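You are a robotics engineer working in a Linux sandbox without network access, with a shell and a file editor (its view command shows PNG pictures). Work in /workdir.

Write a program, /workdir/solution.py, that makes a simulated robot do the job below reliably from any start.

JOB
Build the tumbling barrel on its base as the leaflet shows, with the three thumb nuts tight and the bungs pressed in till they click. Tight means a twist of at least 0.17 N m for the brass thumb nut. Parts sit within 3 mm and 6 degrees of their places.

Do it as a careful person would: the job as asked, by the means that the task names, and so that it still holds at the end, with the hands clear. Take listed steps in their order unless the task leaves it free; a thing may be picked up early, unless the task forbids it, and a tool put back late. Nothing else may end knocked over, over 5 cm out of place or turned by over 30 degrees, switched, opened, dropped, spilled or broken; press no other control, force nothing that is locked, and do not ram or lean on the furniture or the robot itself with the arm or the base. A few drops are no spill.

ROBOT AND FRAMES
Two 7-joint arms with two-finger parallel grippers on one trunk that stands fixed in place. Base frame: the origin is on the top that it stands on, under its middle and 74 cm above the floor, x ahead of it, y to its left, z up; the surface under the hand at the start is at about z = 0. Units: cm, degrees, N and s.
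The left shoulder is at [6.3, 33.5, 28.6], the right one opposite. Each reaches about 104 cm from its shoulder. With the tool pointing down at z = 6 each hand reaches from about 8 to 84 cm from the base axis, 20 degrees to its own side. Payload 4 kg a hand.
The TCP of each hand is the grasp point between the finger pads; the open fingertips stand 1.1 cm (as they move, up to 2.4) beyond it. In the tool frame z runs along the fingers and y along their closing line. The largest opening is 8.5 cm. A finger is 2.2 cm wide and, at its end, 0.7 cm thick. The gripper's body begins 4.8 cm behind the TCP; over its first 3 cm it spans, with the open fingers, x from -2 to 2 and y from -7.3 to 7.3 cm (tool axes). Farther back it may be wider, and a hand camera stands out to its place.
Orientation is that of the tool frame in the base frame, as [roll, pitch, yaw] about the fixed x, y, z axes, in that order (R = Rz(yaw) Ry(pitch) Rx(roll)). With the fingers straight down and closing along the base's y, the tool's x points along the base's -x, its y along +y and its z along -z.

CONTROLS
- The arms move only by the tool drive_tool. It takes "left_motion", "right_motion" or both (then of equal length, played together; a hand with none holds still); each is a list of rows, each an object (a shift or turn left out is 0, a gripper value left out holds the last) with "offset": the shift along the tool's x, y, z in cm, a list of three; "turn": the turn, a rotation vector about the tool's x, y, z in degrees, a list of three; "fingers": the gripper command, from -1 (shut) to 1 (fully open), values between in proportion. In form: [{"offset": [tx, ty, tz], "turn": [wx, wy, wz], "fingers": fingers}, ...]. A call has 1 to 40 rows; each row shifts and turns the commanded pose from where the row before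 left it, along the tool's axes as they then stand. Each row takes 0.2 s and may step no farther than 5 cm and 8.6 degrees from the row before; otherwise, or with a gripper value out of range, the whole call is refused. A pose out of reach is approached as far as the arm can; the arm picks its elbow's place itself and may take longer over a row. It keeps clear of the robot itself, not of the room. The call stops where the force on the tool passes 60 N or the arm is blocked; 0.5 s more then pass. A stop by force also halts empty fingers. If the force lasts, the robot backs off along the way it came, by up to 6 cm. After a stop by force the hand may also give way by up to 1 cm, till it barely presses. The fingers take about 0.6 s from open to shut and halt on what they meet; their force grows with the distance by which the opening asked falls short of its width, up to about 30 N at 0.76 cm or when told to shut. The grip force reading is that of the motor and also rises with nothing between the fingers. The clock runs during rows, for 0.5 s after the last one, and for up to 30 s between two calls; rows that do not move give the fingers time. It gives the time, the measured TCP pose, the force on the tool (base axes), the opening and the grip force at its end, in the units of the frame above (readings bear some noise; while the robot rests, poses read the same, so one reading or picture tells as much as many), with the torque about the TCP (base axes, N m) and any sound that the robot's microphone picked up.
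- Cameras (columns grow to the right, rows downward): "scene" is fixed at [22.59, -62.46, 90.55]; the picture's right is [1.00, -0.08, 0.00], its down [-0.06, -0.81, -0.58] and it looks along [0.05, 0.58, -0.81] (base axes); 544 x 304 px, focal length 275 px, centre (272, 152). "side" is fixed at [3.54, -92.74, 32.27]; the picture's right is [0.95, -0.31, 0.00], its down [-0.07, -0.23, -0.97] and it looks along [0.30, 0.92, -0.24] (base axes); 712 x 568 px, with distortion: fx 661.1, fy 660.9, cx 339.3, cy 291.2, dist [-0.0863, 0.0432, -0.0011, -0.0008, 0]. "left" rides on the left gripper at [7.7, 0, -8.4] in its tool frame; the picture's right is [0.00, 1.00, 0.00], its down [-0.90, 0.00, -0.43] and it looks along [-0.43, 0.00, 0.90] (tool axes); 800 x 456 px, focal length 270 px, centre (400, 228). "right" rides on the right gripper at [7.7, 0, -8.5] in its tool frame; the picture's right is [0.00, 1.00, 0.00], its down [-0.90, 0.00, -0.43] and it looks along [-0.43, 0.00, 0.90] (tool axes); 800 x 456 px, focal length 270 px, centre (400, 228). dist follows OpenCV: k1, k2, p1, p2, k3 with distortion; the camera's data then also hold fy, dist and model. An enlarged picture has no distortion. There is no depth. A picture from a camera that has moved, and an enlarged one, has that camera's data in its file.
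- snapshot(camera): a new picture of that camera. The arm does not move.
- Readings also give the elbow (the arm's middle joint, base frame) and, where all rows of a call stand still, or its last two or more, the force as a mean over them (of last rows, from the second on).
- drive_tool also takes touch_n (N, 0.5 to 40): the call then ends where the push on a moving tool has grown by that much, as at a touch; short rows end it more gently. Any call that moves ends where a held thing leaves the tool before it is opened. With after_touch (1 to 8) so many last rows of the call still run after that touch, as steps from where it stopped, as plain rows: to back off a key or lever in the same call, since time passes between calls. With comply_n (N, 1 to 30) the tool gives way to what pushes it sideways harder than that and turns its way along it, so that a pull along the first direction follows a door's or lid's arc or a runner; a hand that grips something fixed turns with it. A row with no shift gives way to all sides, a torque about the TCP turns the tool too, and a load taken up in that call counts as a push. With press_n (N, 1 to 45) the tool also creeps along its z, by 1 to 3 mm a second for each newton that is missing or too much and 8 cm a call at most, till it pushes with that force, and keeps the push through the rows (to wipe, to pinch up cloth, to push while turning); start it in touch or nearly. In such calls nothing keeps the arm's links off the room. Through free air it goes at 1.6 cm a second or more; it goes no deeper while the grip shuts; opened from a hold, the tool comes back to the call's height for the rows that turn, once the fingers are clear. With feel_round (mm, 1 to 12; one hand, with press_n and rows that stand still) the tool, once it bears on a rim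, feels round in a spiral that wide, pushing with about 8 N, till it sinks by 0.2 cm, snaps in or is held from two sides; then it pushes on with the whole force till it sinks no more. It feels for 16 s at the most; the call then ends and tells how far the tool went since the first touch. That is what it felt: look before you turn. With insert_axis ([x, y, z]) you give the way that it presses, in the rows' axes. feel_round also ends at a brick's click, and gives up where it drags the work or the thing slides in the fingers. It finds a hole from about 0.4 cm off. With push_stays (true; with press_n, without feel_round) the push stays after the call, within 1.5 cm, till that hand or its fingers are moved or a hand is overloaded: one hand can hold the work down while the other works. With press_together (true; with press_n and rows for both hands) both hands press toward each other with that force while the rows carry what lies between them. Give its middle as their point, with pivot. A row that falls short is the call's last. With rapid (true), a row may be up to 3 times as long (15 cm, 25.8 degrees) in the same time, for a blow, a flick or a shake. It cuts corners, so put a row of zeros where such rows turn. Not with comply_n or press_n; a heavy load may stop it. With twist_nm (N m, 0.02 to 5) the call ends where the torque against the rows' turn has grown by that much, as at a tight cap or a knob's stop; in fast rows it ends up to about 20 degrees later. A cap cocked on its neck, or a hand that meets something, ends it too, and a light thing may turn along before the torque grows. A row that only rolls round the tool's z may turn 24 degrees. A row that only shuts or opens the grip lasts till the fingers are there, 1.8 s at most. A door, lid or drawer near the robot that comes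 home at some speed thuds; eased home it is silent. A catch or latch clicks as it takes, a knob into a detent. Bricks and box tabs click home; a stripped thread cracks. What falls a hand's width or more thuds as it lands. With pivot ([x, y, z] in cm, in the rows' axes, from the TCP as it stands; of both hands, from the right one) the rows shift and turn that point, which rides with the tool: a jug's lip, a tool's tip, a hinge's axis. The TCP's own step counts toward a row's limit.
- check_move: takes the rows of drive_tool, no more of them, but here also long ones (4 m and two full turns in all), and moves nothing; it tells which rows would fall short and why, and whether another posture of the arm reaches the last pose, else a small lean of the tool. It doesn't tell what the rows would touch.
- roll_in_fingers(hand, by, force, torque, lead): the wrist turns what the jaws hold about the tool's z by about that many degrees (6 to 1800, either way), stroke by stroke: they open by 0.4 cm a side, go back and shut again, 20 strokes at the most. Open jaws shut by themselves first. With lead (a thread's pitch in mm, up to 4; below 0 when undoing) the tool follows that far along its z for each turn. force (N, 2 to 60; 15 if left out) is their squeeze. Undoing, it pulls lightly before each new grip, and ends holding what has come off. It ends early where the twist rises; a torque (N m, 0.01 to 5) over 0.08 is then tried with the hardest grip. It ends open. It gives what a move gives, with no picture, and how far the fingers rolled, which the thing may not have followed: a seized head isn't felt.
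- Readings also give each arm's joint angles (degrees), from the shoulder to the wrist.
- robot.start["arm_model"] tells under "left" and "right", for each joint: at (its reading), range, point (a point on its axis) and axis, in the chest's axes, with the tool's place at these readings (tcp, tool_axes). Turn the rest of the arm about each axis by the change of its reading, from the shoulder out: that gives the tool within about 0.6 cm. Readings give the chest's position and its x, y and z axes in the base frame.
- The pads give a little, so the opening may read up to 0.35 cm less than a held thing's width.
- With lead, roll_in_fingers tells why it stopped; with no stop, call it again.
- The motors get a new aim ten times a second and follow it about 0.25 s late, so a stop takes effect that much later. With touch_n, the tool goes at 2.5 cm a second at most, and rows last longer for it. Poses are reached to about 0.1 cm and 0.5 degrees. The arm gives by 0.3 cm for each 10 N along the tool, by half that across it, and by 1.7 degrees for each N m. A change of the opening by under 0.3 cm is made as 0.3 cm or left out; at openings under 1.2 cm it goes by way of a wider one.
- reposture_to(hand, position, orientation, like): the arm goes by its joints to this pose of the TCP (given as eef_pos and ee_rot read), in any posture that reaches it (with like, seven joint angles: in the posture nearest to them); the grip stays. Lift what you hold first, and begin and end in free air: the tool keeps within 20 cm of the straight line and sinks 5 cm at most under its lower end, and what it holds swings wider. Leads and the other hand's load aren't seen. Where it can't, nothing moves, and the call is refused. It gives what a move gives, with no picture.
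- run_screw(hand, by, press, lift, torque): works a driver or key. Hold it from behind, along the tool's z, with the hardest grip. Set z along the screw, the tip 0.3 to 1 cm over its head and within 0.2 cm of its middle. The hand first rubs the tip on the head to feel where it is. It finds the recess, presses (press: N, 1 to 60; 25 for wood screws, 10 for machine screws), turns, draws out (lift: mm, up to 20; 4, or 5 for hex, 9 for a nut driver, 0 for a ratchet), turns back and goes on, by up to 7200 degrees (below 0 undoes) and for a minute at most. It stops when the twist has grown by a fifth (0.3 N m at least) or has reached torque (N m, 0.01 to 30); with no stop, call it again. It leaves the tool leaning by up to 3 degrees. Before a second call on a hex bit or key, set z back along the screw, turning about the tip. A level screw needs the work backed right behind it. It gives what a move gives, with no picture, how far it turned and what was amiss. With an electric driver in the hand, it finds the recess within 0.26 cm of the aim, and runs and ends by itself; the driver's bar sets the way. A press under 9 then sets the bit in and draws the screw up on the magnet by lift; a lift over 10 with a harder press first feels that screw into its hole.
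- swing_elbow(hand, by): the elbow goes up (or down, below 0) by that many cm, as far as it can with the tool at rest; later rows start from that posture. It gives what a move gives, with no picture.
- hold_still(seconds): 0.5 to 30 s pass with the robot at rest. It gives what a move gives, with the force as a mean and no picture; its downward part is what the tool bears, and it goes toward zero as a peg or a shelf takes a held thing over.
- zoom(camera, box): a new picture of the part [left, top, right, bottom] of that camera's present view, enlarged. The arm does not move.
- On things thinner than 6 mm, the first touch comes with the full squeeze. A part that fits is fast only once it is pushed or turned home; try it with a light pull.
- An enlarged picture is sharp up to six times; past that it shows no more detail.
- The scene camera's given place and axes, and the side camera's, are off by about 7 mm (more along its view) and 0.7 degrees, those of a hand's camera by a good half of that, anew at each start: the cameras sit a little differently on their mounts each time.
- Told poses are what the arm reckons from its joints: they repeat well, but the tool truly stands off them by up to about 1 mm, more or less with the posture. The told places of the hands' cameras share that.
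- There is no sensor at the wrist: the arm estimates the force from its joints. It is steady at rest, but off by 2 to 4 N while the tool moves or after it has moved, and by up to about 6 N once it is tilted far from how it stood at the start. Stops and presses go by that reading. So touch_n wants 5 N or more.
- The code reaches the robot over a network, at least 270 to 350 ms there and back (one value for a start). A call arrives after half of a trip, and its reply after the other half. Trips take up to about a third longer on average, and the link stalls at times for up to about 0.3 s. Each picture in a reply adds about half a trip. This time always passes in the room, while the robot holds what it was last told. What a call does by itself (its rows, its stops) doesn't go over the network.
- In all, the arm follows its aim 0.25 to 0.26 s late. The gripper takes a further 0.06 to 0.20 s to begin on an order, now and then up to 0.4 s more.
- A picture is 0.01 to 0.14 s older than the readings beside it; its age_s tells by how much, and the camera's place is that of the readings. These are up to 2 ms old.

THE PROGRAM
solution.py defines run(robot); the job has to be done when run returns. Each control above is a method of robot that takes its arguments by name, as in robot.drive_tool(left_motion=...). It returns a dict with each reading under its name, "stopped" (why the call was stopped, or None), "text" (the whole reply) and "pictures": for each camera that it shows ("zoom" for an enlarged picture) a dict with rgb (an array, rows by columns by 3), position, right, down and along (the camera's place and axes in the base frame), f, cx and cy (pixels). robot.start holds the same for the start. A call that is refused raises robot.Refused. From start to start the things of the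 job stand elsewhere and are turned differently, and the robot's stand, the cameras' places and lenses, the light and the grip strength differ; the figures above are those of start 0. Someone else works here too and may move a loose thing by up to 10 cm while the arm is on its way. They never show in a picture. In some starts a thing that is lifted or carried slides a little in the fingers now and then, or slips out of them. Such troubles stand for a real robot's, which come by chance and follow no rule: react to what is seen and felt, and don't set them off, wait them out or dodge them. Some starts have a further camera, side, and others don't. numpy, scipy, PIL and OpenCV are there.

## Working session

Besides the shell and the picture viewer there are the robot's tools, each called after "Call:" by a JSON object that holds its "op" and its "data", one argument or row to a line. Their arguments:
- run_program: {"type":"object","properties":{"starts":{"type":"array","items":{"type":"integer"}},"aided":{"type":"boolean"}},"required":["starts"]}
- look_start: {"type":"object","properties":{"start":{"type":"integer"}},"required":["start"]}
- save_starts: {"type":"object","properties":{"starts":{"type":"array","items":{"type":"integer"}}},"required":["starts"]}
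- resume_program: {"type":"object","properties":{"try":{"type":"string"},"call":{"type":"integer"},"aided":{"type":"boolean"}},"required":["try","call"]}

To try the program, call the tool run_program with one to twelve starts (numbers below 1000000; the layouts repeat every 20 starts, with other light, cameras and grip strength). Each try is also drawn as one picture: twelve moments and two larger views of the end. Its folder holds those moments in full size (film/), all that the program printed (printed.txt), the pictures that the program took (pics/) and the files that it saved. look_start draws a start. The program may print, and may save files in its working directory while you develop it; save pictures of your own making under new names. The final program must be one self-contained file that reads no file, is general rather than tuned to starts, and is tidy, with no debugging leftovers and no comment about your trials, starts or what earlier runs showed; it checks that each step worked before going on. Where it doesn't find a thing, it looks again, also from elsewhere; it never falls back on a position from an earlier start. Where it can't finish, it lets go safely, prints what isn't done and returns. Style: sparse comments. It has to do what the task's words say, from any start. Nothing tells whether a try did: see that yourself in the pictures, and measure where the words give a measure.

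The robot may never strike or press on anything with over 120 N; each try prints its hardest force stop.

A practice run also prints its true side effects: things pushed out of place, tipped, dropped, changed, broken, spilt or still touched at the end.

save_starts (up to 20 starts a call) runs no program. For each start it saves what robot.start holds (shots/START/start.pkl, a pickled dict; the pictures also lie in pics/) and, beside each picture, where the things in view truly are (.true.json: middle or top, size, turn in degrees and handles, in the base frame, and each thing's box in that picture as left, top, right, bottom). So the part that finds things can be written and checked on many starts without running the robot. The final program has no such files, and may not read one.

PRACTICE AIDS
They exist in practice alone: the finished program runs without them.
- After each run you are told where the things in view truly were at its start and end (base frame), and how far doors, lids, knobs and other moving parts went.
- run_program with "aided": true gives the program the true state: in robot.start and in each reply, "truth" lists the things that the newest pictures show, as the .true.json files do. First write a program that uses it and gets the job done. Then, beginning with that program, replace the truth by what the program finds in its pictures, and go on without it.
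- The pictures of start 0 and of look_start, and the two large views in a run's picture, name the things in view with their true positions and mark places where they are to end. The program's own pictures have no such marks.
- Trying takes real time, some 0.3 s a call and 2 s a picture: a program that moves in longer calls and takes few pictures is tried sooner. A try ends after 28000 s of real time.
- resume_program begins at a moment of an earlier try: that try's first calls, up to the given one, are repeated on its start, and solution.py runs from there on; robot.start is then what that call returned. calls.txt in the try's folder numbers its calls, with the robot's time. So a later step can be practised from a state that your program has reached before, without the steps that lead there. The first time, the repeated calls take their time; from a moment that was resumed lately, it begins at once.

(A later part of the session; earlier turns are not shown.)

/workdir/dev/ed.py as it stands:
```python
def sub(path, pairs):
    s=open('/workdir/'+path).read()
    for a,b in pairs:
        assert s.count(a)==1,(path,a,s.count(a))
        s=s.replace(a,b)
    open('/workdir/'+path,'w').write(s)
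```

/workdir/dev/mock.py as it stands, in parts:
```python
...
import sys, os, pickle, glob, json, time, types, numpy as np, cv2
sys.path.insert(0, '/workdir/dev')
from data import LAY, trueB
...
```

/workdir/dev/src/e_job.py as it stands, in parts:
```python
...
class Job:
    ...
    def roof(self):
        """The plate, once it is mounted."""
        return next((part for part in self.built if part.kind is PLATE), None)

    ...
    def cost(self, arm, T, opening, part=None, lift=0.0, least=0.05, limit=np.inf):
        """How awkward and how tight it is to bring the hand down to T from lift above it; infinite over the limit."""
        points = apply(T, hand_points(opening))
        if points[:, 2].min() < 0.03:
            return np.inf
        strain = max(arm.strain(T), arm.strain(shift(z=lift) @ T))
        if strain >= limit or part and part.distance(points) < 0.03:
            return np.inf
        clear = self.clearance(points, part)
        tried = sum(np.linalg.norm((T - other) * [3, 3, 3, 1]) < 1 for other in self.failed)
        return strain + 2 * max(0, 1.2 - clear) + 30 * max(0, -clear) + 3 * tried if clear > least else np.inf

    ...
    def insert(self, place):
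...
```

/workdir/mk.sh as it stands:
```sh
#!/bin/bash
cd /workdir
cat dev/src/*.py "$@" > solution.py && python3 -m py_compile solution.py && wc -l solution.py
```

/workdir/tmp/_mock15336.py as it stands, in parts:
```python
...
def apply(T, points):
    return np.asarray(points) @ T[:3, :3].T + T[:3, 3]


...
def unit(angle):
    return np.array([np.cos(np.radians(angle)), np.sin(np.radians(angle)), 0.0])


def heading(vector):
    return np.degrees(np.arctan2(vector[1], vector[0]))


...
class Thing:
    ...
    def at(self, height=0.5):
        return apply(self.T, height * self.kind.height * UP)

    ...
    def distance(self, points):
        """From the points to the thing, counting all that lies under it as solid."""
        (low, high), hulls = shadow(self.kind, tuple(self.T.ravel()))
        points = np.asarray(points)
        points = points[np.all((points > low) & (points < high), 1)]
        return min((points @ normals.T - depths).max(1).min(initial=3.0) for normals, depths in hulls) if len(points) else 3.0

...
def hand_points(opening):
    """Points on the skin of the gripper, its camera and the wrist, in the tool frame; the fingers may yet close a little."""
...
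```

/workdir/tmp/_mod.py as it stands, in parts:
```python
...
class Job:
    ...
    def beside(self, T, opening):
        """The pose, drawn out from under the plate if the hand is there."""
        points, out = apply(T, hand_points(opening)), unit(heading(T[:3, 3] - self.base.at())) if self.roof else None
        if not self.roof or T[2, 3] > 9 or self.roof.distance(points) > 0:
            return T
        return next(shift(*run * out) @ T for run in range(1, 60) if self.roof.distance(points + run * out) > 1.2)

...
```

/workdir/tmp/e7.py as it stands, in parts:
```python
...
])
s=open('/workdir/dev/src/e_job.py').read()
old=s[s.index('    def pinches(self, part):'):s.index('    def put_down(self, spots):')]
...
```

```bash
cd /workdir && cut -c1-170 runs/050_start212/log.txt | sed 's/ q \[.*$//' | grep -E "^>|!!!|->|====" | tail -60
```

```text
> take stave [34.53  8.01  0.58] yaw -89.9 lean 0.1 right [ 0.    0.   10.93] yaw 0.0 lean 180.0   cpu 4
> insert [-2.8   4.85  0.8 ] yaw 30.0 lean 0.0 cpu 5
> settle [-2.8   4.85  0.8 ] yaw 30.0 lean 0.0 cpu 8
> check stave [-2.8   4.85  0.8 ] yaw 30.0 lean 0.0 cpu 8
===== mount stave [-5.6  0.   0.8] yaw 90.0 lean 0.0 cpu 9
> take stave [30.53  8.    0.58] yaw -89.9 lean 0.1 right [-0.   -0.   10.93] yaw 180.0 lean 180.0   cpu 9
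> insert [-5.6  0.   0.8] yaw 90.0 lean 0.0 cpu 9
> settle [-5.6  0.   0.8] yaw 90.0 lean 0.0 cpu 12
> check stave [-5.6  0.   0.8] yaw 90.0 lean 0.0 cpu 13
===== mount stave [-2.8  -4.85  0.8 ] yaw 150.0 lean 0.0 cpu 13
> take stave [26.53  8.    0.58] yaw -89.9 lean 0.1 right [-0.   -0.   10.93] yaw 180.0 lean 180.0   cpu 13
> insert [-2.8  -4.85  0.8 ] yaw 150.0 lean 0.0 cpu 14
> settle [-2.8  -4.85  0.8 ] yaw 150.0 lean 0.0 cpu 16
> check stave [-2.8  -4.85  0.8 ] yaw 150.0 lean 0.0 cpu 16
===== mount stave [ 2.8  -4.85  0.8 ] yaw -150.0 lean 0.0 cpu 17
> restage stave [39.49 12.21  1.68] yaw 6.0 lean 89.0 [ 39.22 -14.82   0.8 ] yaw -150.1 lean 0.0 cpu 17
  -> restage False cpu 18
> tip_up stave [39.49 12.21  1.68] yaw 6.0 lean 89.0 cpu 18
  -> tip_up False cpu 19
> shove stave [39.49 12.21  1.68] yaw 6.0 lean 89.0 cpu 20
  -> shove False cpu 21
> restage tube [36.51 24.41  0.58] yaw 0.1 lean 0.1 cpu 21
> take tube [36.51 24.41  0.58] yaw 0.1 lean 0.1 right [ 0.   -0.    6.23] yaw -15.0 lean 180.0   cpu 22
> put_down  cpu 22
  -> restage True cpu 24
> restage stave [39.49 12.21  1.68] yaw 6.0 lean 89.0 [ 39.22 -14.82   0.8 ] yaw -150.1 lean 0.0 cpu 24
  -> restage False cpu 25
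> tip_up stave [39.49 12.21  1.68] yaw 6.0 lean 89.0 cpu 25
  -> tip_up False cpu 27
> shove stave [39.49 12.21  1.68] yaw 6.0 lean 89.0 cpu 28
  -> shove False cpu 31
> restage tube [43.51 24.42  0.57] yaw 0.1 lean 0.1 cpu 31
> take tube [43.51 24.42  0.57] yaw 0.1 lean 0.1 right [-0.19 -0.32 10.05] yaw 60.0 lean 165.0   cpu 33
> put_down  cpu 34
  -> restage True cpu 36
> restage stave [39.49 12.21  1.68] yaw 6.0 lean 89.0 [ 39.22 -14.82   0.8 ] yaw -150.1 lean 0.0 cpu 36
  -> restage False cpu 36
> tip_up stave [39.49 12.21  1.68] yaw 6.0 lean 89.0 cpu 36
  -> tip_up False cpu 37
> shove stave [39.49 12.21  1.68] yaw 6.0 lean 89.0 cpu 39
  -> shove False cpu 43
> restage stave [39.49 12.21  1.68] yaw 6.0 lean 89.0 [ 39.22 -14.82   0.8 ] yaw -150.1 lean 0.0 cpu 43
> take stave [39.49 12.21  1.68] yaw 6.0 lean 89.0 right [-0.32 -1.71  8.2 ] yaw -90.0 lean 45.0   cpu 45
!!! take Setback the grip failed
!!! restage Setback the grip failed
> examine stave [39.31 12.32  1.68] yaw 5.8 lean 89.0 cpu 46
  -> examine False cpu 49
> search stave [38.83 17.3   1.76] cpu 49
> examine stave [28.9  12.2   2.57] yaw -36.2 lean 90.2 cpu 61
  -> examine True cpu 62
> restage stave [34.79 20.3   2.38] yaw 144.0 lean 88.9 [ 39.22 -14.82   0.8 ] yaw -150.1 lean 0.0 cpu 62
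> take stave [34.79 20.3   2.38] yaw 144.0 lean 88.9 right [ 0.   -0.7   4.81] yaw 90.0 lean 75.0   cpu 63
> put_down  cpu 64
  -> restage True cpu 68
> examine stave [ 64.63 -43.98  10.06] yaw 150.2 lean 179.8 cpu 68
  -> examine True cpu 69
> take stave [ 64.63 -43.89  -0.27] yaw -29.2 lean 0.6 right [-0.   -0.   10.93] yaw 180.0 lean 180.0   cpu 69
> insert [ 2.8  -4.85  0.8 ] yaw -150.0 lean 0.0 cpu 70
> settle [ 2.8  -4.85  0.8 ] yaw -150.0 lean 0.0 cpu 72
> check stave [ 2.8  -4.85  0.8 ] yaw -150.0 lean 0.0 cpu 72
```

```bash
cd /workdir && cat > tmp/e1.py <<'EOF'
import sys; sys.path.insert(0,'/workdir/dev')
from ed import sub
sub('dev/src/e_job.py',[
('''        points, out = apply(T, hand_points(opening)), unit(heading(T[:3, 3] - self.base.at())) if self.roof else None
        if not self.roof or T[2, 3] > 9 or self.roof.distance(points) > 0:
            return T
''','''        points = apply(T, hand_points(opening))
        if not self.roof or T[2, 3] > 9 or self.roof.distance(points) > 0:
            return T
        out = unit(heading(T[:3, 3] - self.base.at()))
''')])
EOF
python3 tmp/e1.py; cp -r dev/src bak/src9; OMP_NUM_THREADS=1 timeout 400 python3 dev/mock.py 3 2>&1 | tail -8; ./mk.sh dev/dbg.py
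```

```text
[ WARN:0@0.946] global loadsave.cpp:1617 imencodeWithMetadata Unsupported depth image for selected encoder is fallbacked to CV_8U.
The barrel is built.
3 clock 1008 real 163 []
1875 solution.py
```

Call:
{"op": "run_program", "data": {
  "starts": [222,223,224,225,226,227,228,229,236,237,238,239],
  "aided": true
}}

```text
start 222: the program ran to its end; ended at 1874 s after 627 calls; force stops 0; side effects: none; picture: runs/051_start222/film.png
truly, at the start (base frame, cm): wooden stave middle [21.5, -47.0, 5.6], turned -90.0 degrees; wooden stave middle [25.5, -47.0, 5.6], turned -90.0 degrees; wooden stave middle [29.5, -47.0, 5.6], turned -90.0 degrees; wooden stave middle [33.5, -47.0, 5.6], turned -90.0 degrees; wooden stave middle [37.5, -47.0, 5.6], turned -90.0 degrees; wooden stave middle [41.5, -47.0, 5.6], turned -90.0 degrees; blue vane middle [21.5, -37.5, 5.5], turned -90.0 degrees; blue vane middle [26.0, -37.5, 5.5], turned -90.0 degrees; blue vane middle [30.5, -37.5, 5.5], turned -90.0 degrees; six-sided axle middle [39.0, -37.5, 7.6], turned -90.0 degrees; spacer tube middle [24.5, -30.6, 5.6], turned -90.0 degrees; spacer tube middle [31.5, -30.6, 5.6], turned -90.0 degrees; spacer tube middle [38.5, -30.6, 5.6], turned -90.0 degrees; green end plate middle [10.8, -92.5, 1.9], turned -129.0 degrees; brass thumb nut middle [29.5, -89.3, 0.8], turned -61.0 degrees; orange bung middle [45.8, -92.9, 1.2], turned -83.0 degrees
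truly, at the end (base frame, cm): wooden stave middle [37.0, -65.1, 5.8], turned -90.0 degrees; wooden stave middle [34.2, -69.9, 5.8], turned -151.0 degrees; wooden stave middle [28.5, -69.8, 5.8], turned 149.0 degrees; wooden stave middle [25.8, -65.0, 5.8], turned 89.0 degrees; wooden stave middle [28.6, -60.2, 5.8], turned 30.0 degrees; wooden stave middle [34.2, -60.2, 5.8], turned -30.0 degrees; blue vane middle [34.2, -63.5, 5.7], turned 29.0 degrees; blue vane middle [28.6, -63.4, 5.7], turned 149.0 degrees; blue vane middle [31.3, -68.3, 5.7], turned -90.0 degrees; six-sided axle middle [31.4, -65.1, 7.8], turned 119.0 degrees; spacer tube middle [31.4, -56.6, 5.8], turned -16.0 degrees; spacer tube middle [38.7, -69.4, 5.8], turned 180.0 degrees; spacer tube middle [24.0, -69.2, 5.8], turned -166.0 degrees; green end plate middle [31.4, -65.2, 11.9], turned -90.0 degrees; brass thumb nut middle [24.0, -69.2, 12.4], turned -5.0 degrees; orange bung middle [31.4, -61.6, 12.1], turned -96.0 degrees
bung: it slipped out of the fingers
The barrel is built.

start 223: the program ran to its end; ended at 1786 s after 562 calls; force stops 0; side effects: none; picture: runs/051_start223/film.png
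truly, at the start (base frame, cm): wooden stave middle [21.5, 8.0, 5.6], turned -90.0 degrees; wooden stave middle [25.5, 8.0, 5.6], turned -90.0 degrees; wooden stave middle [29.5, 8.0, 5.6], turned -90.0 degrees; wooden stave middle [33.5, 8.0, 5.6], turned -90.0 degrees; wooden stave middle [37.5, 8.0, 5.6], turned -90.0 degrees; wooden stave middle [41.5, 8.0, 5.6], turned -90.0 degrees; blue vane middle [21.5, 17.5, 5.5], turned -90.0 degrees; blue vane middle [26.0, 17.5, 5.5], turned -90.0 degrees; blue vane middle [30.5, 17.5, 5.5], turned -90.0 degrees; six-sided axle middle [39.0, 17.5, 7.6], turned -90.0 degrees; spacer tube middle [24.5, 24.4, 5.6], turned -90.0 degrees; spacer tube middle [31.5, 24.4, 5.6], turned -90.0 degrees; spacer tube middle [38.5, 24.4, 5.6], turned -90.0 degrees; green end plate middle [22.9, -33.0, 1.9], turned -98.0 degrees; brass thumb nut middle [39.6, -32.8, 0.9], turned -135.0 degrees; orange bung middle [44.7, -13.0, 1.2], turned -123.0 degrees
truly, at the end (base frame, cm): wooden stave middle [34.2, -14.7, 5.8], turned -150.0 degrees; wooden stave middle [28.5, -14.8, 5.8], turned 150.0 degrees; wooden stave middle [25.8, -9.9, 5.8], turned 90.0 degrees; wooden stave middle [28.5, -5.1, 5.8], turned 30.0 degrees; wooden stave middle [34.1, -5.1, 5.8], turned -30.0 degrees; wooden stave middle [37.0, -9.9, 5.8], turned -90.0 degrees; blue vane middle [34.1, -8.4, 5.7], turned 30.0 degrees; blue vane middle [31.3, -13.2, 5.7], turned -90.0 degrees; blue vane middle [28.5, -8.4, 5.7], turned -30.0 degrees; six-sided axle middle [31.4, -10.0, 7.8], turned -120.0 degrees; spacer tube middle [31.4, -1.4, 5.8], turned 0.0 degrees; spacer tube middle [38.7, -14.2, 5.8], turned -30.0 degrees; spacer tube middle [24.0, -14.2,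 5.8], turned 135.0 degrees; green end plate middle [31.3, -10.0, 11.9], turned -90.0 degrees; brass thumb nut middle [24.0, -14.2, 12.4], turned -32.0 degrees; orange bung middle [34.4, -11.8, 12.1], turned 169.0 degrees
plate: it has moved
The barrel is built.

start 224: the program ran to its end; ended at 2390 s after 764 calls; force stops 0; side effects: none; picture: runs/051_start224/film.png
truly, at the start (base frame, cm): wooden stave middle [21.5, -7.0, 5.6], turned -90.0 degrees; wooden stave middle [25.5, -7.0, 5.6], turned -90.0 degrees; wooden stave middle [29.5, -7.0, 5.6], turned -90.0 degrees; wooden stave middle [33.5, -7.0, 5.6], turned -90.0 degrees; wooden stave middle [37.5, -7.0, 5.6], turned -90.0 degrees; wooden stave middle [41.5, -7.0, 5.6], turned -90.0 degrees; blue vane middle [21.5, 2.5, 5.5], turned -90.0 degrees; blue vane middle [26.0, 2.5, 5.5], turned -90.0 degrees; blue vane middle [30.5, 2.5, 5.5], turned -90.0 degrees; six-sided axle middle [39.0, 2.5, 7.6], turned -90.0 degrees; spacer tube middle [24.5, 9.4, 5.6], turned -90.0 degrees; spacer tube middle [31.5, 9.4, 5.6], turned -90.0 degrees; spacer tube middle [38.5, 9.4, 5.6], turned -90.0 degrees; green end plate middle [16.9, -52.2, 1.9], turned 20.0 degrees; brass thumb nut middle [32.9, -58.7, 0.8], turned 126.0 degrees; orange bung middle [60.2, -65.8, 1.2], turned 62.0 degrees
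truly, at the end (base frame, cm): wooden stave middle [34.1, -29.8, 5.8], turned -151.0 degrees; wooden stave middle [28.6, -29.7, 5.8], turned 149.0 degrees; wooden stave middle [25.8, -24.8, 5.8], turned 89.0 degrees; wooden stave middle [28.7, -20.0, 5.8], turned 29.0 degrees; wooden stave middle [34.2, -20.1, 5.8], turned -31.0 degrees; wooden stave middle [37.0, -25.0, 5.8], turned -91.0 degrees; blue vane middle [31.4, -28.2, 5.7], turned 89.0 degrees; blue vane middle [28.7, -23.3, 5.7], turned -31.0 degrees; blue vane middle [34.2, -23.4, 5.7], turned 29.0 degrees; six-sided axle middle [31.4, -24.9, 7.8], turned -121.0 degrees; spacer tube middle [38.7, -29.4, 5.8], turned 179.0 degrees; spacer tube middle [24.0, -29.1, 5.8], turned -121.0 degrees; spacer tube middle [31.6, -16.4, 5.8], turned -46.0 degrees; green end plate middle [31.5, -24.9, 11.9], turned 149.0 degrees; brass thumb nut middle [38.7, -29.3, 12.4], turned -73.0 degrees; orange bung middle [31.5, -21.3, 12.1], turned -114.0 degrees
nut: it slipped out of the fingers
nut: the arm was held up
nut: the arm was held up
nut: the arm was held up
nut: the arm was held up
nut: the arm was held up
nut: the arm was held up
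nut: the arm was held up
bung: it does not sit in its place
The barrel is built.

start 225: the program ran to its end; ended at 1665 s after 520 calls; force stops 0; side effects: none; picture: runs/051_start225/film.png
truly, at the start (base frame, cm): wooden stave middle [26.5, 18.0, 5.6], turned -90.0 degrees; wooden stave middle [30.5, 18.0, 5.6], turned -90.0 degrees; wooden stave middle [34.5, 18.0, 5.6], turned -90.0 degrees; wooden stave middle [38.5, 18.0, 5.6], turned -90.0 degrees; wooden stave middle [42.5, 18.0, 5.6], turned -90.0 degrees; wooden stave middle [46.5, 18.0, 5.6], turned -90.0 degrees; blue vane middle [26.5, 27.5, 5.5], turned -90.0 degrees; blue vane middle [31.0, 27.5, 5.5], turned -90.0 degrees; blue vane middle [35.5, 27.5, 5.5], turned -90.0 degrees; six-sided axle middle [44.0, 27.5, 7.6], turned -90.0 degrees; spacer tube middle [29.5, 34.4, 5.6], turned -90.0 degrees; spacer tube middle [36.5, 34.4, 5.6], turned -90.0 degrees; spacer tube middle [43.5, 34.4, 5.6], turned -90.0 degrees; green end plate middle [27.0, -23.6, 1.9], turned 176.0 degrees; brass thumb nut middle [63.0, -27.1, 0.8], turned 7.0 degrees; orange bung middle [49.7, 1.1, 1.2], turned -91.0 degrees
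truly, at the end (base frame, cm): wooden stave middle [39.4, -4.7, 5.8], turned -149.0 degrees; wooden stave middle [33.7, -4.8, 5.8], turned 151.0 degrees; wooden stave middle [30.9, -0.1, 5.8], turned 90.0 degrees; wooden stave middle [33.7, 4.9, 5.8], turned 31.0 degrees; wooden stave middle [39.2, 4.9, 5.8], turned -29.0 degrees; wooden stave middle [42.1, 0.1, 5.8], turned -89.0 degrees; blue vane middle [39.3, 1.6, 5.7], turned 31.0 degrees; blue vane middle [36.5, -3.2, 5.7], turned -89.0 degrees; blue vane middle [33.7, 1.6, 5.7], turned -29.0 degrees; six-sided axle middle [36.5, 0.0, 7.8], turned 121.0 degrees; spacer tube middle [29.2, -4.4, 5.8], turned 135.0 degrees; spacer tube middle [43.9, -4.2, 5.8], turned -44.0 degrees; spacer tube middle [36.3, 8.5, 5.8], turned -119.0 degrees; green end plate middle [36.5, 0.0, 11.9], turned 150.0 degrees; brass thumb nut middle [36.4, 8.5, 12.4], turned -161.0 degrees; orange bung middle [39.7, -1.8, 12.1], turned 139.0 degrees
The barrel is built.

start 226: the program ran to its end; ended at 1742 s after 555 calls; force stops 0; side effects: none; picture: runs/051_start226/film.png
truly, at the start (base frame, cm): wooden stave middle [26.5, 8.0, 5.6], turned -90.0 degrees; wooden stave middle [30.5, 8.0, 5.6], turned -90.0 degrees; wooden stave middle [34.5, 8.0, 5.6], turned -90.0 degrees; wooden stave middle [38.5, 8.0, 5.6], turned -90.0 degrees; wooden stave middle [42.5, 8.0, 5.6], turned -90.0 degrees; wooden stave middle [46.5, 8.0, 5.6], turned -90.0 degrees; blue vane middle [26.5, 17.5, 5.5], turned -90.0 degrees; blue vane middle [31.0, 17.5, 5.5], turned -90.0 degrees; blue vane middle [35.5, 17.5, 5.5], turned -90.0 degrees; six-sided axle middle [44.0, 17.5, 7.6], turned -90.0 degrees; spacer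 tube middle [29.5, 24.4, 5.6], turned -90.0 degrees; spacer tube middle [36.5, 24.4, 5.6], turned -90.0 degrees; spacer tube middle [43.5, 24.4, 5.6], turned -90.0 degrees; green end plate middle [23.0, -31.4, 1.9], turned 3.0 degrees; brass thumb nut middle [60.3, -43.8, 0.8], turned 153.0 degrees; orange bung middle [56.5, -56.5, 1.2], turned 33.0 degrees
truly, at the end (base frame, cm): wooden stave middle [39.3, -14.8, 5.8], turned -150.0 degrees; wooden stave middle [33.8, -14.9, 5.8], turned 150.0 degrees; wooden stave middle [30.8, -10.0, 5.8], turned 90.0 degrees; wooden stave middle [33.6, -5.2, 5.8], turned 30.0 degrees; wooden stave middle [39.2, -5.1, 5.8], turned -30.0 degrees; wooden stave middle [42.0, -10.0, 5.8], turned -90.0 degrees; blue vane middle [36.5, -13.2, 5.7], turned -90.0 degrees; blue vane middle [33.7, -8.4, 5.7], turned -30.0 degrees; blue vane middle [39.3, -8.4, 5.7], turned 30.0 degrees; six-sided axle middle [36.5, -10.0, 7.8], turned -120.0 degrees; spacer tube middle [43.8, -14.2, 5.8], turned -120.0 degrees; spacer tube middle [29.1, -14.2, 5.8], turned 59.0 degrees; spacer tube middle [36.5, -1.5, 5.8], turned -90.0 degrees; green end plate middle [36.5, -10.1, 11.9], turned 30.0 degrees; brass thumb nut middle [36.5, -1.5, 12.4], turned -107.0 degrees; orange bung middle [33.4, -11.9, 12.1], turned 59.0 degrees
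The barrel is built.

start 227: the program ran to its end; ended at 1676 s after 532 calls; force stops 0; side effects: none; picture: runs/051_start227/film.png
truly, at the start (base frame, cm): wooden stave middle [26.5, -2.0, 5.6], turned -90.0 degrees; wooden stave middle [30.5, -2.0, 5.6], turned -90.0 degrees; wooden stave middle [34.5, -2.0, 5.6], turned -90.0 degrees; wooden stave middle [38.5, -2.0, 5.6], turned -90.0 degrees; wooden stave middle [42.5, -2.0, 5.6], turned -90.0 degrees; wooden stave middle [46.5, -2.0, 5.6], turned -90.0 degrees; blue vane middle [26.5, 7.5, 5.5], turned -90.0 degrees; blue vane middle [31.0, 7.5, 5.5], turned -90.0 degrees; blue vane middle [35.5, 7.5, 5.5], turned -90.0 degrees; six-sided axle middle [44.0, 7.5, 7.6], turned -90.0 degrees; spacer tube middle [29.5, 14.4, 5.6], turned -90.0 degrees; spacer tube middle [36.5, 14.4, 5.6], turned -90.0 degrees; spacer tube middle [43.5, 14.4, 5.6], turned -90.0 degrees; green end plate middle [25.6, -44.6, 1.9], turned -10.0 degrees; brass thumb nut middle [53.2, -53.4, 0.8], turned -54.0 degrees; orange bung middle [49.3, -31.0, 1.4], turned 0.0 degrees
truly, at the end (base frame, cm): wooden stave middle [39.1, -24.7, 5.8], turned -149.0 degrees; wooden stave middle [33.5, -24.7, 5.8], turned 151.0 degrees; wooden stave middle [30.7, -19.9, 5.8], turned 91.0 degrees; wooden stave middle [33.4, -15.0, 5.8], turned 30.0 degrees; wooden stave middle [39.1, -14.9, 5.8], turned -29.0 degrees; wooden stave middle [41.9, -19.7, 5.8], turned -89.0 degrees; blue vane middle [36.4, -23.1, 5.7], turned -90.0 degrees; blue vane middle [33.5, -18.3, 5.7], turned -29.0 degrees; blue vane middle [39.1, -18.2, 5.7], turned 31.0 degrees; six-sided axle middle [36.3, -19.8, 7.8], turned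 -179.0 degrees; spacer tube middle [43.7, -24.0, 5.8], turned -179.0 degrees; spacer tube middle [29.0, -24.2, 5.8], turned -119.0 degrees; spacer tube middle [36.2, -11.4, 5.8], turned -45.0 degrees; green end plate middle [36.4, -19.8, 11.9], turned 31.0 degrees; brass thumb nut middle [29.0, -24.2, 12.4], turned 1.0 degrees; orange bung middle [36.3, -16.2, 12.1], turned 174.0 degrees
The barrel is built.

start 228: the program ran to its end; ended at 1701 s after 531 calls; force stops 0; side effects: none; picture: runs/051_start228/film.png
truly, at the start (base frame, cm): wooden stave middle [21.5, 8.0, 5.6], turned -90.0 degrees; wooden stave middle [25.5, 8.0, 5.6], turned -90.0 degrees; wooden stave middle [29.5, 8.0, 5.6], turned -90.0 degrees; wooden stave middle [33.5, 8.0, 5.6], turned -90.0 degrees; wooden stave middle [37.5, 8.0, 5.6], turned -90.0 degrees; wooden stave middle [41.5, 8.0, 5.6], turned -90.0 degrees; blue vane middle [21.5, 17.5, 5.5], turned -90.0 degrees; blue vane middle [26.0, 17.5, 5.5], turned -90.0 degrees; blue vane middle [30.5, 17.5, 5.5], turned -90.0 degrees; six-sided axle middle [39.0, 17.5, 7.6], turned -90.0 degrees; spacer tube middle [24.5, 24.4, 5.6], turned -90.0 degrees; spacer tube middle [31.5, 24.4, 5.6], turned -90.0 degrees; spacer tube middle [38.5, 24.4, 5.6], turned -90.0 degrees; green end plate middle [26.8, -33.1, 1.9], turned 97.0 degrees; brass thumb nut middle [51.1, -35.2, 0.8], turned 47.0 degrees; orange bung middle [47.6, -55.5, 1.2], turned -34.0 degrees
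truly, at the end (base frame, cm): wooden stave middle [34.3, -15.0, 5.8], turned -151.0 degrees; wooden stave middle [28.6, -15.0, 5.8], turned 149.0 degrees; wooden stave middle [26.0, -9.9, 5.8], turned 89.0 degrees; wooden stave middle [28.8, -5.2, 5.8], turned 29.0 degrees; wooden stave middle [34.4, -5.4, 5.8], turned -31.0 degrees; wooden stave middle [37.1, -10.2, 5.8], turned -91.0 degrees; blue vane middle [31.5, -13.4, 5.7], turned -91.0 degrees; blue vane middle [28.8, -8.5, 5.7], turned -31.0 degrees; six-sided axle middle [31.5, -10.1, 7.8], turned -121.0 degrees; spacer tube middle [31.7, -1.6, 5.8], turned 14.0 degrees; spacer tube middle [38.8, -14.5, 5.8], turned -121.0 degrees; spacer tube middle [24.0, -14.2, 5.8], turned -136.0 degrees; green end plate middle [31.5, -10.2, 11.9], turned 149.0 degrees; brass thumb nut middle [31.7, -1.6, 12.4], turned -152.0 degrees; orange bung middle [31.5, -6.6, 12.1], turned 70.0 degrees; brass thumb nut middle [38.8, -14.5, 12.4], turned 104.0 degrees
The barrel is built.

start 229: the program ran to its end; ended at 1730 s after 519 calls; force stops 0; side effects: none; picture: runs/051_start229/film.png
truly, at the start (base frame, cm): wooden stave middle [21.5, -7.0, 5.6], turned -90.0 degrees; wooden stave middle [25.5, -7.0, 5.6], turned -90.0 degrees; wooden stave middle [29.5, -7.0, 5.6], turned -90.0 degrees; wooden stave middle [33.5, -7.0, 5.6], turned -90.0 degrees; wooden stave middle [37.5, -7.0, 5.6], turned -90.0 degrees; wooden stave middle [41.5, -7.0, 5.6], turned -90.0 degrees; blue vane middle [21.5, 2.5, 5.5], turned -90.0 degrees; blue vane middle [26.0, 2.5, 5.5], turned -90.0 degrees; blue vane middle [30.5, 2.5, 5.5], turned -90.0 degrees; six-sided axle middle [39.0, 2.5, 7.6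], turned -90.0 degrees; spacer tube middle [24.5, 9.4, 5.6], turned -90.0 degrees; spacer tube middle [31.5, 9.4, 5.6], turned -90.0 degrees; spacer tube middle [38.5, 9.4, 5.6], turned -90.0 degrees; green end plate middle [15.6, -52.0, 1.9], turned 63.0 degrees; brass thumb nut middle [35.6, -47.7, 0.8], turned 175.0 degrees; orange bung middle [58.1, -60.5, 1.2], turned 1.0 degrees
truly, at the end (base frame, cm): wooden stave middle [33.9, -29.8, 5.8], turned -151.0 degrees; wooden stave middle [28.4, -29.7, 5.8], turned 149.0 degrees; wooden stave middle [25.7, -24.7, 5.8], turned 89.0 degrees; wooden stave middle [28.6, -20.0, 5.8], turned 29.0 degrees; wooden stave middle [34.2, -20.1, 5.8], turned -32.0 degrees; wooden stave middle [36.9, -25.0, 5.8], turned -91.0 degrees; blue vane middle [31.2, -28.1, 5.7], turned 89.0 degrees; blue vane middle [28.5, -23.2, 5.7], turned -31.0 degrees; blue vane middle [34.1, -23.3, 5.7], turned 29.0 degrees; six-sided axle middle [31.3, -24.9, 7.8], turned -61.0 degrees; spacer tube middle [38.5, -29.3, 5.8], turned 163.0 degrees; spacer tube middle [23.9, -28.9, 5.8], turned -121.0 degrees; spacer tube middle [31.4, -16.4, 5.8], turned -61.0 degrees; green end plate middle [31.3, -24.8, 11.9], turned 149.0 degrees; brass thumb nut middle [38.6, -29.3, 12.4], turned -133.0 degrees; orange bung middle [31.4, -21.2, 12.1], turned 25.0 degrees
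nut: it slipped out of the fingers
The barrel is built.

start 236: the program ran to its end; ended at 1829 s after 569 calls; force stops 0; side effects: none; picture: runs/051_start236/film.png
truly, at the start (base frame, cm): wooden stave middle [16.5, 8.0, 5.6], turned -90.0 degrees; wooden stave middle [20.5, 8.0, 5.6], turned -90.0 degrees; wooden stave middle [24.5, 8.0, 5.6], turned -90.0 degrees; wooden stave middle [28.5, 8.0, 5.6], turned -90.0 degrees; wooden stave middle [32.5, 8.0, 5.6], turned -90.0 degrees; wooden stave middle [36.5, 8.0, 5.6], turned -90.0 degrees; blue vane middle [16.5, 17.5, 5.5], turned -90.0 degrees; blue vane middle [21.0, 17.5, 5.5], turned -90.0 degrees; blue vane middle [25.5, 17.5, 5.5], turned -90.0 degrees; six-sided axle middle [34.0, 17.5, 7.6], turned -90.0 degrees; spacer tube middle [19.5, 24.4, 5.6], turned -90.0 degrees; spacer tube middle [26.5, 24.4, 5.6], turned -90.0 degrees; spacer tube middle [33.5, 24.4, 5.6], turned -90.0 degrees; green end plate middle [21.6, -31.3, 1.9], turned -90.0 degrees; brass thumb nut middle [14.2, -51.1, 0.8], turned 116.0 degrees; orange bung middle [39.7, -20.3, 1.2], turned 79.0 degrees
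truly, at the end (base frame, cm): wooden stave middle [29.3, -14.8, 5.8], turned -150.0 degrees; wooden stave middle [23.6, -14.8, 5.8], turned 151.0 degrees; wooden stave middle [20.8, -10.0, 5.8], turned 91.0 degrees; wooden stave middle [23.5, -5.2, 5.8], turned 30.0 degrees; wooden stave middle [29.1, -5.1, 5.8], turned -29.0 degrees; wooden stave middle [32.0, -9.9, 5.8], turned -89.0 degrees; blue vane middle [23.6, -8.4, 5.7], turned 151.0 degrees; blue vane middle [26.5, -13.2, 5.7], turned -89.0 degrees; blue vane middle [29.2, -8.4, 5.7], turned 31.0 degrees; six-sided axle middle [26.4, -10.0, 7.8], turned -59.0 degrees; spacer tube middle [19.1, -14.3, 5.8], turned 173.0 degrees; spacer tube middle [26.3, -1.5, 5.8], turned 0.0 degrees; spacer tube middle [33.8, -14.2, 5.8], turned -165.0 degrees; green end plate middle [26.3, -10.1, 11.9], turned -89.0 degrees; brass thumb nut middle [33.8, -14.2, 12.4], turned -65.0 degrees; orange bung middle [26.3, -6.5, 12.1], turned 64.0 degrees
nut: it does not get tight
The barrel is built.

start 237: the program ran to its end; ended at 1729 s after 544 calls; force stops 0; side effects: none; picture: runs/051_start237/film.png
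truly, at the start (base frame, cm): wooden stave middle [26.5, 8.0, 5.6], turned -90.0 degrees; wooden stave middle [30.5, 8.0, 5.6], turned -90.0 degrees; wooden stave middle [34.5, 8.0, 5.6], turned -90.0 degrees; wooden stave middle [38.5, 8.0, 5.6], turned -90.0 degrees; wooden stave middle [42.5, 8.0, 5.6], turned -90.0 degrees; wooden stave middle [46.5, 8.0, 5.6], turned -90.0 degrees; blue vane middle [26.5, 17.5, 5.5], turned -90.0 degrees; blue vane middle [31.0, 17.5, 5.5], turned -90.0 degrees; blue vane middle [35.5, 17.5, 5.5], turned -90.0 degrees; six-sided axle middle [44.0, 17.5, 7.6], turned -90.0 degrees; spacer tube middle [29.5, 24.4, 5.6], turned -90.0 degrees; spacer tube middle [36.5, 24.4, 5.6], turned -90.0 degrees; spacer tube middle [43.5, 24.4, 5.6], turned -90.0 degrees; green end plate middle [27.1, -42.3, 1.9], turned 64.0 degrees; brass thumb nut middle [49.2, -43.6, 1.2], turned 89.0 degrees; orange bung middle [55.0, -40.3, 1.2], turned 0.0 degrees
truly, at the end (base frame, cm): wooden stave middle [39.3, -14.9, 5.8], turned -150.0 degrees; wooden stave middle [33.6, -14.9, 5.8], turned 150.0 degrees; wooden stave middle [30.9, -10.0, 5.8], turned 90.0 degrees; wooden stave middle [33.7, -5.2, 5.8], turned 30.0 degrees; wooden stave middle [39.3, -5.2, 5.8], turned -30.0 degrees; wooden stave middle [42.1, -10.1, 5.8], turned -90.0 degrees; blue vane middle [36.5, -13.3, 5.7], turned -90.0 degrees; blue vane middle [33.7, -8.5, 5.7], turned -30.0 degrees; blue vane middle [39.3, -8.5, 5.7], turned 30.0 degrees; six-sided axle middle [36.5, -10.0, 7.8], turned -120.0 degrees; spacer tube middle [43.8, -14.3, 5.8], turned -30.0 degrees; spacer tube middle [29.1, -14.3, 5.8], turned 59.0 degrees; spacer tube middle [36.6, -1.5, 5.8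], turned -90.0 degrees; green end plate middle [36.5, -10.2, 11.9], turned 150.0 degrees; brass thumb nut middle [43.9, -14.4, 12.4], turned 171.0 degrees; orange bung middle [36.5, -6.6, 12.1], turned 83.0 degrees
bung: it has moved
The barrel is built.

start 238: the program ran to its end; ended at 1886 s after 596 calls; force stops 0; side effects: none; picture: runs/051_start238/film.png
truly, at the start (base frame, cm): wooden stave middle [21.5, -7.0, 5.6], turned -90.0 degrees; wooden stave middle [25.5, -7.0, 5.6], turned -90.0 degrees; wooden stave middle [29.5, -7.0, 5.6], turned -90.0 degrees; wooden stave middle [33.5, -7.0, 5.6], turned -90.0 degrees; wooden stave middle [37.5, -7.0, 5.6], turned -90.0 degrees; wooden stave middle [41.5, -7.0, 5.6], turned -90.0 degrees; blue vane middle [21.5, 2.5, 5.5], turned -90.0 degrees; blue vane middle [26.0, 2.5, 5.5], turned -90.0 degrees; blue vane middle [30.5, 2.5, 5.5], turned -90.0 degrees; six-sided axle middle [39.0, 2.5, 7.6], turned -90.0 degrees; spacer tube middle [24.5, 9.4, 5.6], turned -90.0 degrees; spacer tube middle [31.5, 9.4, 5.6], turned -90.0 degrees; spacer tube middle [38.5, 9.4, 5.6], turned -90.0 degrees; green end plate middle [14.6, -51.5, 1.9], turned -176.0 degrees; brass thumb nut middle [12.2, -27.9, 0.8], turned 161.0 degrees; orange bung middle [51.0, -57.4, 1.2], turned -148.0 degrees
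truly, at the end (base frame, cm): wooden stave middle [34.2, -29.8, 5.8], turned -150.0 degrees; wooden stave middle [28.6, -29.8, 5.8], turned 150.0 degrees; wooden stave middle [25.9, -24.9, 5.8], turned 90.0 degrees; wooden stave middle [28.7, -20.1, 5.8], turned 30.0 degrees; wooden stave middle [34.3, -20.2, 5.8], turned -30.0 degrees; wooden stave middle [37.1, -25.0, 5.8], turned -90.0 degrees; blue vane middle [31.5, -28.2, 5.7], turned 90.0 degrees; blue vane middle [28.7, -23.3, 5.7], turned -30.0 degrees; blue vane middle [34.3, -23.4, 5.7], turned 30.0 degrees; six-sided axle middle [31.5, -25.0, 7.8], turned 180.0 degrees; spacer tube middle [38.8, -29.3, 5.8], turned 180.0 degrees; spacer tube middle [24.1, -29.2, 5.8], turned -120.0 degrees; spacer tube middle [31.5, -16.5, 5.8], turned -46.0 degrees; green end plate middle [31.4, -24.9, 11.9], turned -90.0 degrees; brass thumb nut middle [38.8, -29.3, 12.4], turned 134.0 degrees; orange bung middle [31.4, -21.3, 12.1], turned 24.0 degrees
nut: the arm was held up
nut: the arm was held up
nut: the arm was held up
nut: the arm was held up
nut: the arm was held up
The barrel is built.

start 239: the program ran to its end; ended at 1641 s after 503 calls; force stops 0; side effects: none; picture: runs/051_start239/film.png
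truly, at the start (base frame, cm): wooden stave middle [26.5, 8.0, 5.6], turned -90.0 degrees; wooden stave middle [30.5, 8.0, 5.6], turned -90.0 degrees; wooden stave middle [34.5, 8.0, 5.6], turned -90.0 degrees; wooden stave middle [38.5, 8.0, 5.6], turned -90.0 degrees; wooden stave middle [42.5, 8.0, 5.6], turned -90.0 degrees; wooden stave middle [46.5, 8.0, 5.6], turned -90.0 degrees; blue vane middle [26.5, 17.5, 5.5], turned -90.0 degrees; blue vane middle [31.0, 17.5, 5.5], turned -90.0 degrees; blue vane middle [35.5, 17.5, 5.5], turned -90.0 degrees; six-sided axle middle [44.0, 17.5, 7.6], turned -90.0 degrees; spacer tube middle [29.5, 24.4, 5.6], turned -90.0 degrees; spacer tube middle [36.5, 24.4, 5.6], turned -90.0 degrees; spacer tube middle [43.5, 24.4, 5.6], turned -90.0 degrees; green end plate middle [23.6, -34.9, 1.9], turned 166.0 degrees; brass thumb nut middle [29.3, -54.6, 0.8], turned 31.0 degrees; orange bung middle [63.9, -41.5, 1.2], turned 124.0 degrees
truly, at the end (base frame, cm): wooden stave middle [39.4, -14.8, 5.8], turned -150.0 degrees; wooden stave middle [33.7, -14.9, 5.8], turned 150.0 degrees; wooden stave middle [30.9, -10.0, 5.8], turned 90.0 degrees; wooden stave middle [33.7, -5.2, 5.8], turned 30.0 degrees; wooden stave middle [39.3, -5.1, 5.8], turned -30.0 degrees; wooden stave middle [42.1, -10.0, 5.8], turned -90.0 degrees; blue vane middle [36.5, -13.3, 5.7], turned -90.0 degrees; blue vane middle [33.7, -8.4, 5.7], turned -30.0 degrees; blue vane middle [39.3, -8.4, 5.7], turned 30.0 degrees; six-sided axle middle [36.5, -10.1, 7.8], turned -120.0 degrees; spacer tube middle [43.9, -14.2, 5.8], turned -30.0 degrees; spacer tube middle [29.2, -14.3, 5.8], turned 60.0 degrees; spacer tube middle [36.5, -1.5,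 5.8], turned -90.0 degrees; green end plate middle [36.5, -10.0, 11.9], turned 150.0 degrees; brass thumb nut middle [43.9, -14.3, 12.4], turned 137.0 degrees; orange bung middle [36.5, -6.4, 12.1], turned -118.0 degrees
The barrel is built.
```

```bash
cd /workdir; cat dev/rep.py | head -40; python3 dev/rep.py '051_*' | cut -c1-260
```

```text
"""rep.py runglob: one line for each mount with a setback"""
import sys,glob,re
for run in sorted(glob.glob('/workdir/runs/'+sys.argv[1])):
    try: L=open(run+'/log.txt').read().split('===== mount ')
    except FileNotFoundError: continue
    print('##',run.split('/')[-1],open(run+'/printed.txt').read().strip().split('\n')[-1][:110])
    for i,m in enumerate(L[1:]):
        if '!!!' not in m and 'search' not in m: continue
        calls=re.findall(r'^  #(\d+)',m,re.M); ev=[]
        for l in m.split('\n'):
            if l.startswith('DROPPED'): e='DROP'
            elif l.startswith('!!!') and not l.startswith(('!!! mount','!!! restage')): e='!'+' '.join(l.split()[3:]).replace('it slipped out of the fingers','slip').replace('the ','').replace('it ','')
            elif l.startswith('> search'): e='S'
            elif l.startswith('> take'): w=re.search(r'take (\w+) (\[.*?\]) yaw \S+ lean (\S+)',l); e='T(%s%s,%.0f)'%('' if m.startswith(w[1]) else w[1],re.sub(r'\s+',',',re.sub(r'\.\d*','',w[2]).strip('[ ]')),float(w[3]))
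            elif l.startswith('  -> examine False'): e='x'
            elif l.startswith('  -> restage False'): e='noplan'
            elif l.startswith('> put_down'): e='P'
            elif l.startswith('GAVE UP'): e='GAVE-UP:'+l[8:70]
            else: continue
            if ev and ev[-1][0]==e: ev[-1][1]+=1
            else: ev.append([e,1])
        s=' '.join(e+('*%d'%n if n>1 else '') for e,n in ev)
        print(' ',i,m.split()[0],calls[0] if calls else '',calls[-1] if calls else '',s if len(s)<330 else s[:220]+' ... '+s[-110:])
## 051_start222 The barrel is built.
  19 bung 546 627 T(55,-110,-0,0) P T(31,-94,-0,0) !slip S T(25,-86,0,42) P T(31,-87,-0,0)
## 051_start223 The barrel is built.
  13 plate 300 334 T(22,-32,-0,0) !has moved T(23,-38,-0,0)
## 051_start224 The barrel is built.
  15 nut 359 583 T(44,-58,0,2) !slip S T(44,-56,1,80) P T(59,9,1,180) P T(15,-19,1,90) P T(16,-19,1,90) !arm was held up T(16,-19,1,90) !arm was held up T(16,-19,1,89) !arm was held up T(16,-19,1,90) !arm was held up T(16,-19,1,90) !arm  ... rm was held up T(1
  19 bung 674 764 T(31,-68,-0,0) !does not sin its place*2 T(34,-26,11,10) P T(51,-47,-0,0)
## 051_start225 The barrel is built.
## 051_start226 The barrel is built.
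## 051_start227 The barrel is built.
## 051_start228 The barrel is built.
## 051_start229 The barrel is built.
  15 nut 357 409 T(31,-60,-0,1) P !slip S T(51,4,-0,0)
## 051_start236 The barrel is built.
  16 nut 386 455 T(14,-51,-0,0) P T(34,-59,-0,2) !does not get tight*2 S T(33,-14,11,2)
## 051_start237 The barrel is built.
  18 bung 473 516 T(58,-54,-0,0) !has moved x S T(51,-54,-0,0)
## 051_start238 The barrel is built.
  16 nut 416 501 T(12,-27,-0,0) !arm was held up T(12,-27,-0,0) !arm was held up T(12,-27,-0,0) !arm was held up T(12,-27,-0,0) !arm was held up T(12,-27,-0,0) !arm was held up T(12,-27,-0,0) P T(31,-62,-0,0)
## 051_start239 The barrel is built.
```

```bash
cd /workdir && grep -n -B4 -A3 "held up" runs/051_start238/log.txt | cut -c1-420 | head -70
```

```text
619-  -> examine True cpu 107
620-> restage nut [ 12.25 -27.9   -0.02] yaw -116.0 lean 0.0 [ 38.78 -29.11  11.6 ] yaw -30.2 lean 0.0 cpu 107
621-> take nut [ 12.25 -27.9   -0.02] yaw -116.0 lean 0.0 left [-0.36  0.1   2.7 ] yaw 165.0 lean 165.0   cpu 109
622-  #421 1255 l drive 13  [ 12.52 -27.61  24.02] [180.  15.  49.] F [-0.9  0.6 -1.1] op 3.59 q [  83   37   10   68  -20   68 -118] ['left hand out of reach, approached as far as the arm can: row 8 (row 8: the arm would meet the other arm; shor'] 
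623:!!! take Setback the arm was held up
624:!!! restage Setback the arm was held up
625-> examine nut [ 12.25 -27.9   -0.02] yaw -116.0 lean 0.0 cpu 109
626-  #422 1259 l drive 13  [ 17.83 -27.89  15.64] [179.8  20.    0. ] F [-2.4 -0.6 -2.5] op 8.53 q [ 70  55   0  50 -19  83 -66]  
627-  #424 1266 l drive 23  [ 17.01 -25.1   15.68] [-179.9  -19.9 -149.8] F [-0.2  2.9 -2.7] op 8.53 q [ 50  49 -39  74  11  59  68]  
--
629-  -> examine True cpu 111
630-> restage nut [ 12.21 -27.89  -0.03] yaw -145.0 lean 0.0 [ 38.78 -29.11  11.6 ] yaw -30.2 lean 0.0 cpu 111
631-> take nut [ 12.21 -27.89  -0.03] yaw -145.0 lean 0.0 left [-0.62 -0.36  2.65] yaw -150.0 lean 150.0   cpu 114
632-  #427 1280 l drive 40  [ 12.46 -27.32  37.56] [179.9  29.7  65.1] F [-2.1  0.5 -4.8] op 3.63 q [  73   24   -2   71  -20   63 -134] ['stopped in row 36 (left hand): the arm was blocked (arm near the other arm); the commanded pose is now the mea'] stopped in row 36 (left hand): the arm was blocked (arm near the other arm); the commanded pose is now the measured one
633:!!! take Setback the arm was held up
634:!!! restage Setback the arm was held up
635-> examine nut [ 12.21 -27.89  -0.03] yaw -145.0 lean 0.0 cpu 116
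636-  #428 1284 l drive 13  [ 17.8  -27.87  16.03] [-180.    19.8    0. ] F [-1.6  1.9 -1.5] op 8.53 q [ 65  56 -13  49  -8  82 -72]  
637-  #429 1285 l drive 1  [ 17.83 -27.88  15.72] [179.8  20.3   0. ] F [-1.7  1.  -1.8] op 8.53 q [ 65  56 -13  50  -8  81 -71]  
--
640-  -> examine True cpu 117
641-> restage nut [ 12.21 -27.91  -0.06] yaw 148.9 lean 0.0 [ 38.78 -29.11  11.6 ] yaw -30.2 lean 0.0 cpu 117
642-> take nut [ 12.21 -27.91  -0.06] yaw 148.9 lean 0.0 left [-0.1  -0.36  2.7 ] yaw -105.0 lean 165.0   cpu 120
643-  #434 1305 l drive 35  [ 12.45 -27.64  24.03] [-179.9   15.2   43.9] F [-1.7 -0.8 -2.4] op 3.63 q [  72   39  -10   66   -7   68 -122] ['left hand out of reach, approached as far as the arm can: row 31 (row 31: the arm would meet the other arm; sh'] 
644:!!! take Setback the arm was held up
645:!!! restage Setback the arm was held up
646-> examine nut [ 12.21 -27.91  -0.06] yaw 148.9 lean 0.0 cpu 122
647-  #435 1309 l drive 12  [ 17.84 -27.94  15.62] [-179.9   19.9    0. ] F [ 0.1 -0.2 -1.7] op 8.53 q [ 63  57 -18  49  -4  82 -73]  
648-  #437 1315 l drive 23  [ 17.01 -25.15  15.6 ] [-179.8  -19.9 -150.1] F [-2.7  0.3 -3. ] op 8.53 q [ 42  57 -60  74  31  63  55]  
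--
650-  -> examine True cpu 123
651-> restage nut [ 12.18 -27.89  -0.07] yaw -113.4 lean 0.0 [ 38.78 -29.11  11.6 ] yaw -30.2 lean 0.0 cpu 123
652-> take nut [ 12.18 -27.89  -0.07] yaw -113.4 lean 0.0 left [-0.72 -0.    2.65] yaw 180.0 lean 150.0   cpu 127
653-  #440 1330 l drive 40  [ 12.48 -27.28  37.67] [-180.    29.7   66.7] F [-0.7  1.4 -2.5] op 3.63 q [  62   25  -21   71   -9   61 -143] ['stopped in row 36 (left hand): the arm was blocked (arm near the other arm); the commanded pose is now the mea'] stopped in row 36 (left hand): the arm was blocked (arm near the other arm); the commanded pose is now the measured one
654:!!! take Setback the arm was held up
655:!!! restage Setback the arm was held up
656-> examine nut [ 12.18 -27.89  -0.07] yaw -113.4 lean 0.0 cpu 129
657-  #441 1334 l drive 13  [ 17.7  -27.95  15.87] [179.9  20.   -0.4] F [-0.8 -0.6 -2. ] op 8.48 q [ 59  58 -31  49   7  82 -79]  
658-  #443 1341 l drive 23  [ 16.99 -25.21  15.89] [-180.   -20.1 -150.4] F [-1.9  0.3 -3.2] op 8.48 q [ 40  62 -70  73  42  68  49]  
--
664-  #447 1358 l drive 1  [31.3  69.04 35.57] [-179.8   -0.1   54.8] F [-0.6  1.5 -3.4] op 8.48 q [-91  27 -60  75  24  90 -21]  
665-  #448 1361 l repos 0  [31.22 69.   35.6 ] [-180.     0.2   54.9] F [-1.4  0.  -4.3] op 8.48 q [-55  18   0  76   0  86   0]  
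666-  #449 1373 r drive 40  [ 18.97 -34.92  22.99] [174.3  20.9   4.9] F [-0.4 -2.   0.8] op 3.59 q [-15  -2 -19 128   6  74  -1]  
667-  #450 1376 r drive 27  [ 14.21 -31.53  18.09] [175.   29.8  28.5] F [ 0.4 -1.   0.2] op 3.59 q [  0   9 -32 137   8  66  -8] ["right hand out of reach, approached as far as the arm can: row 10 (row 10: the arm would meet the robot's body"] 
668:!!! take Setback the arm was held up
669:!!! restage Setback the arm was held up
670-  #451 1377 r drive 4  [ 14.18 -31.51  20.07] [175.   29.7  28.4] F [ 0.1 -1.  -0.2] op 3.59 q [ -1   5 -32 135   7  71  -5]  
671-  #452 1378 r drive 1  [ 14.21 -31.52  22.  ] [175.   29.6  28.3] F [ 0.5 -1.6  0.1] op 3.59 q [ -2   2 -31 132   6  76  -2]  
672-> examine nut [ 12.2  -27.89  -0.08] yaw -78.8 lean 0.0 cpu 138
```

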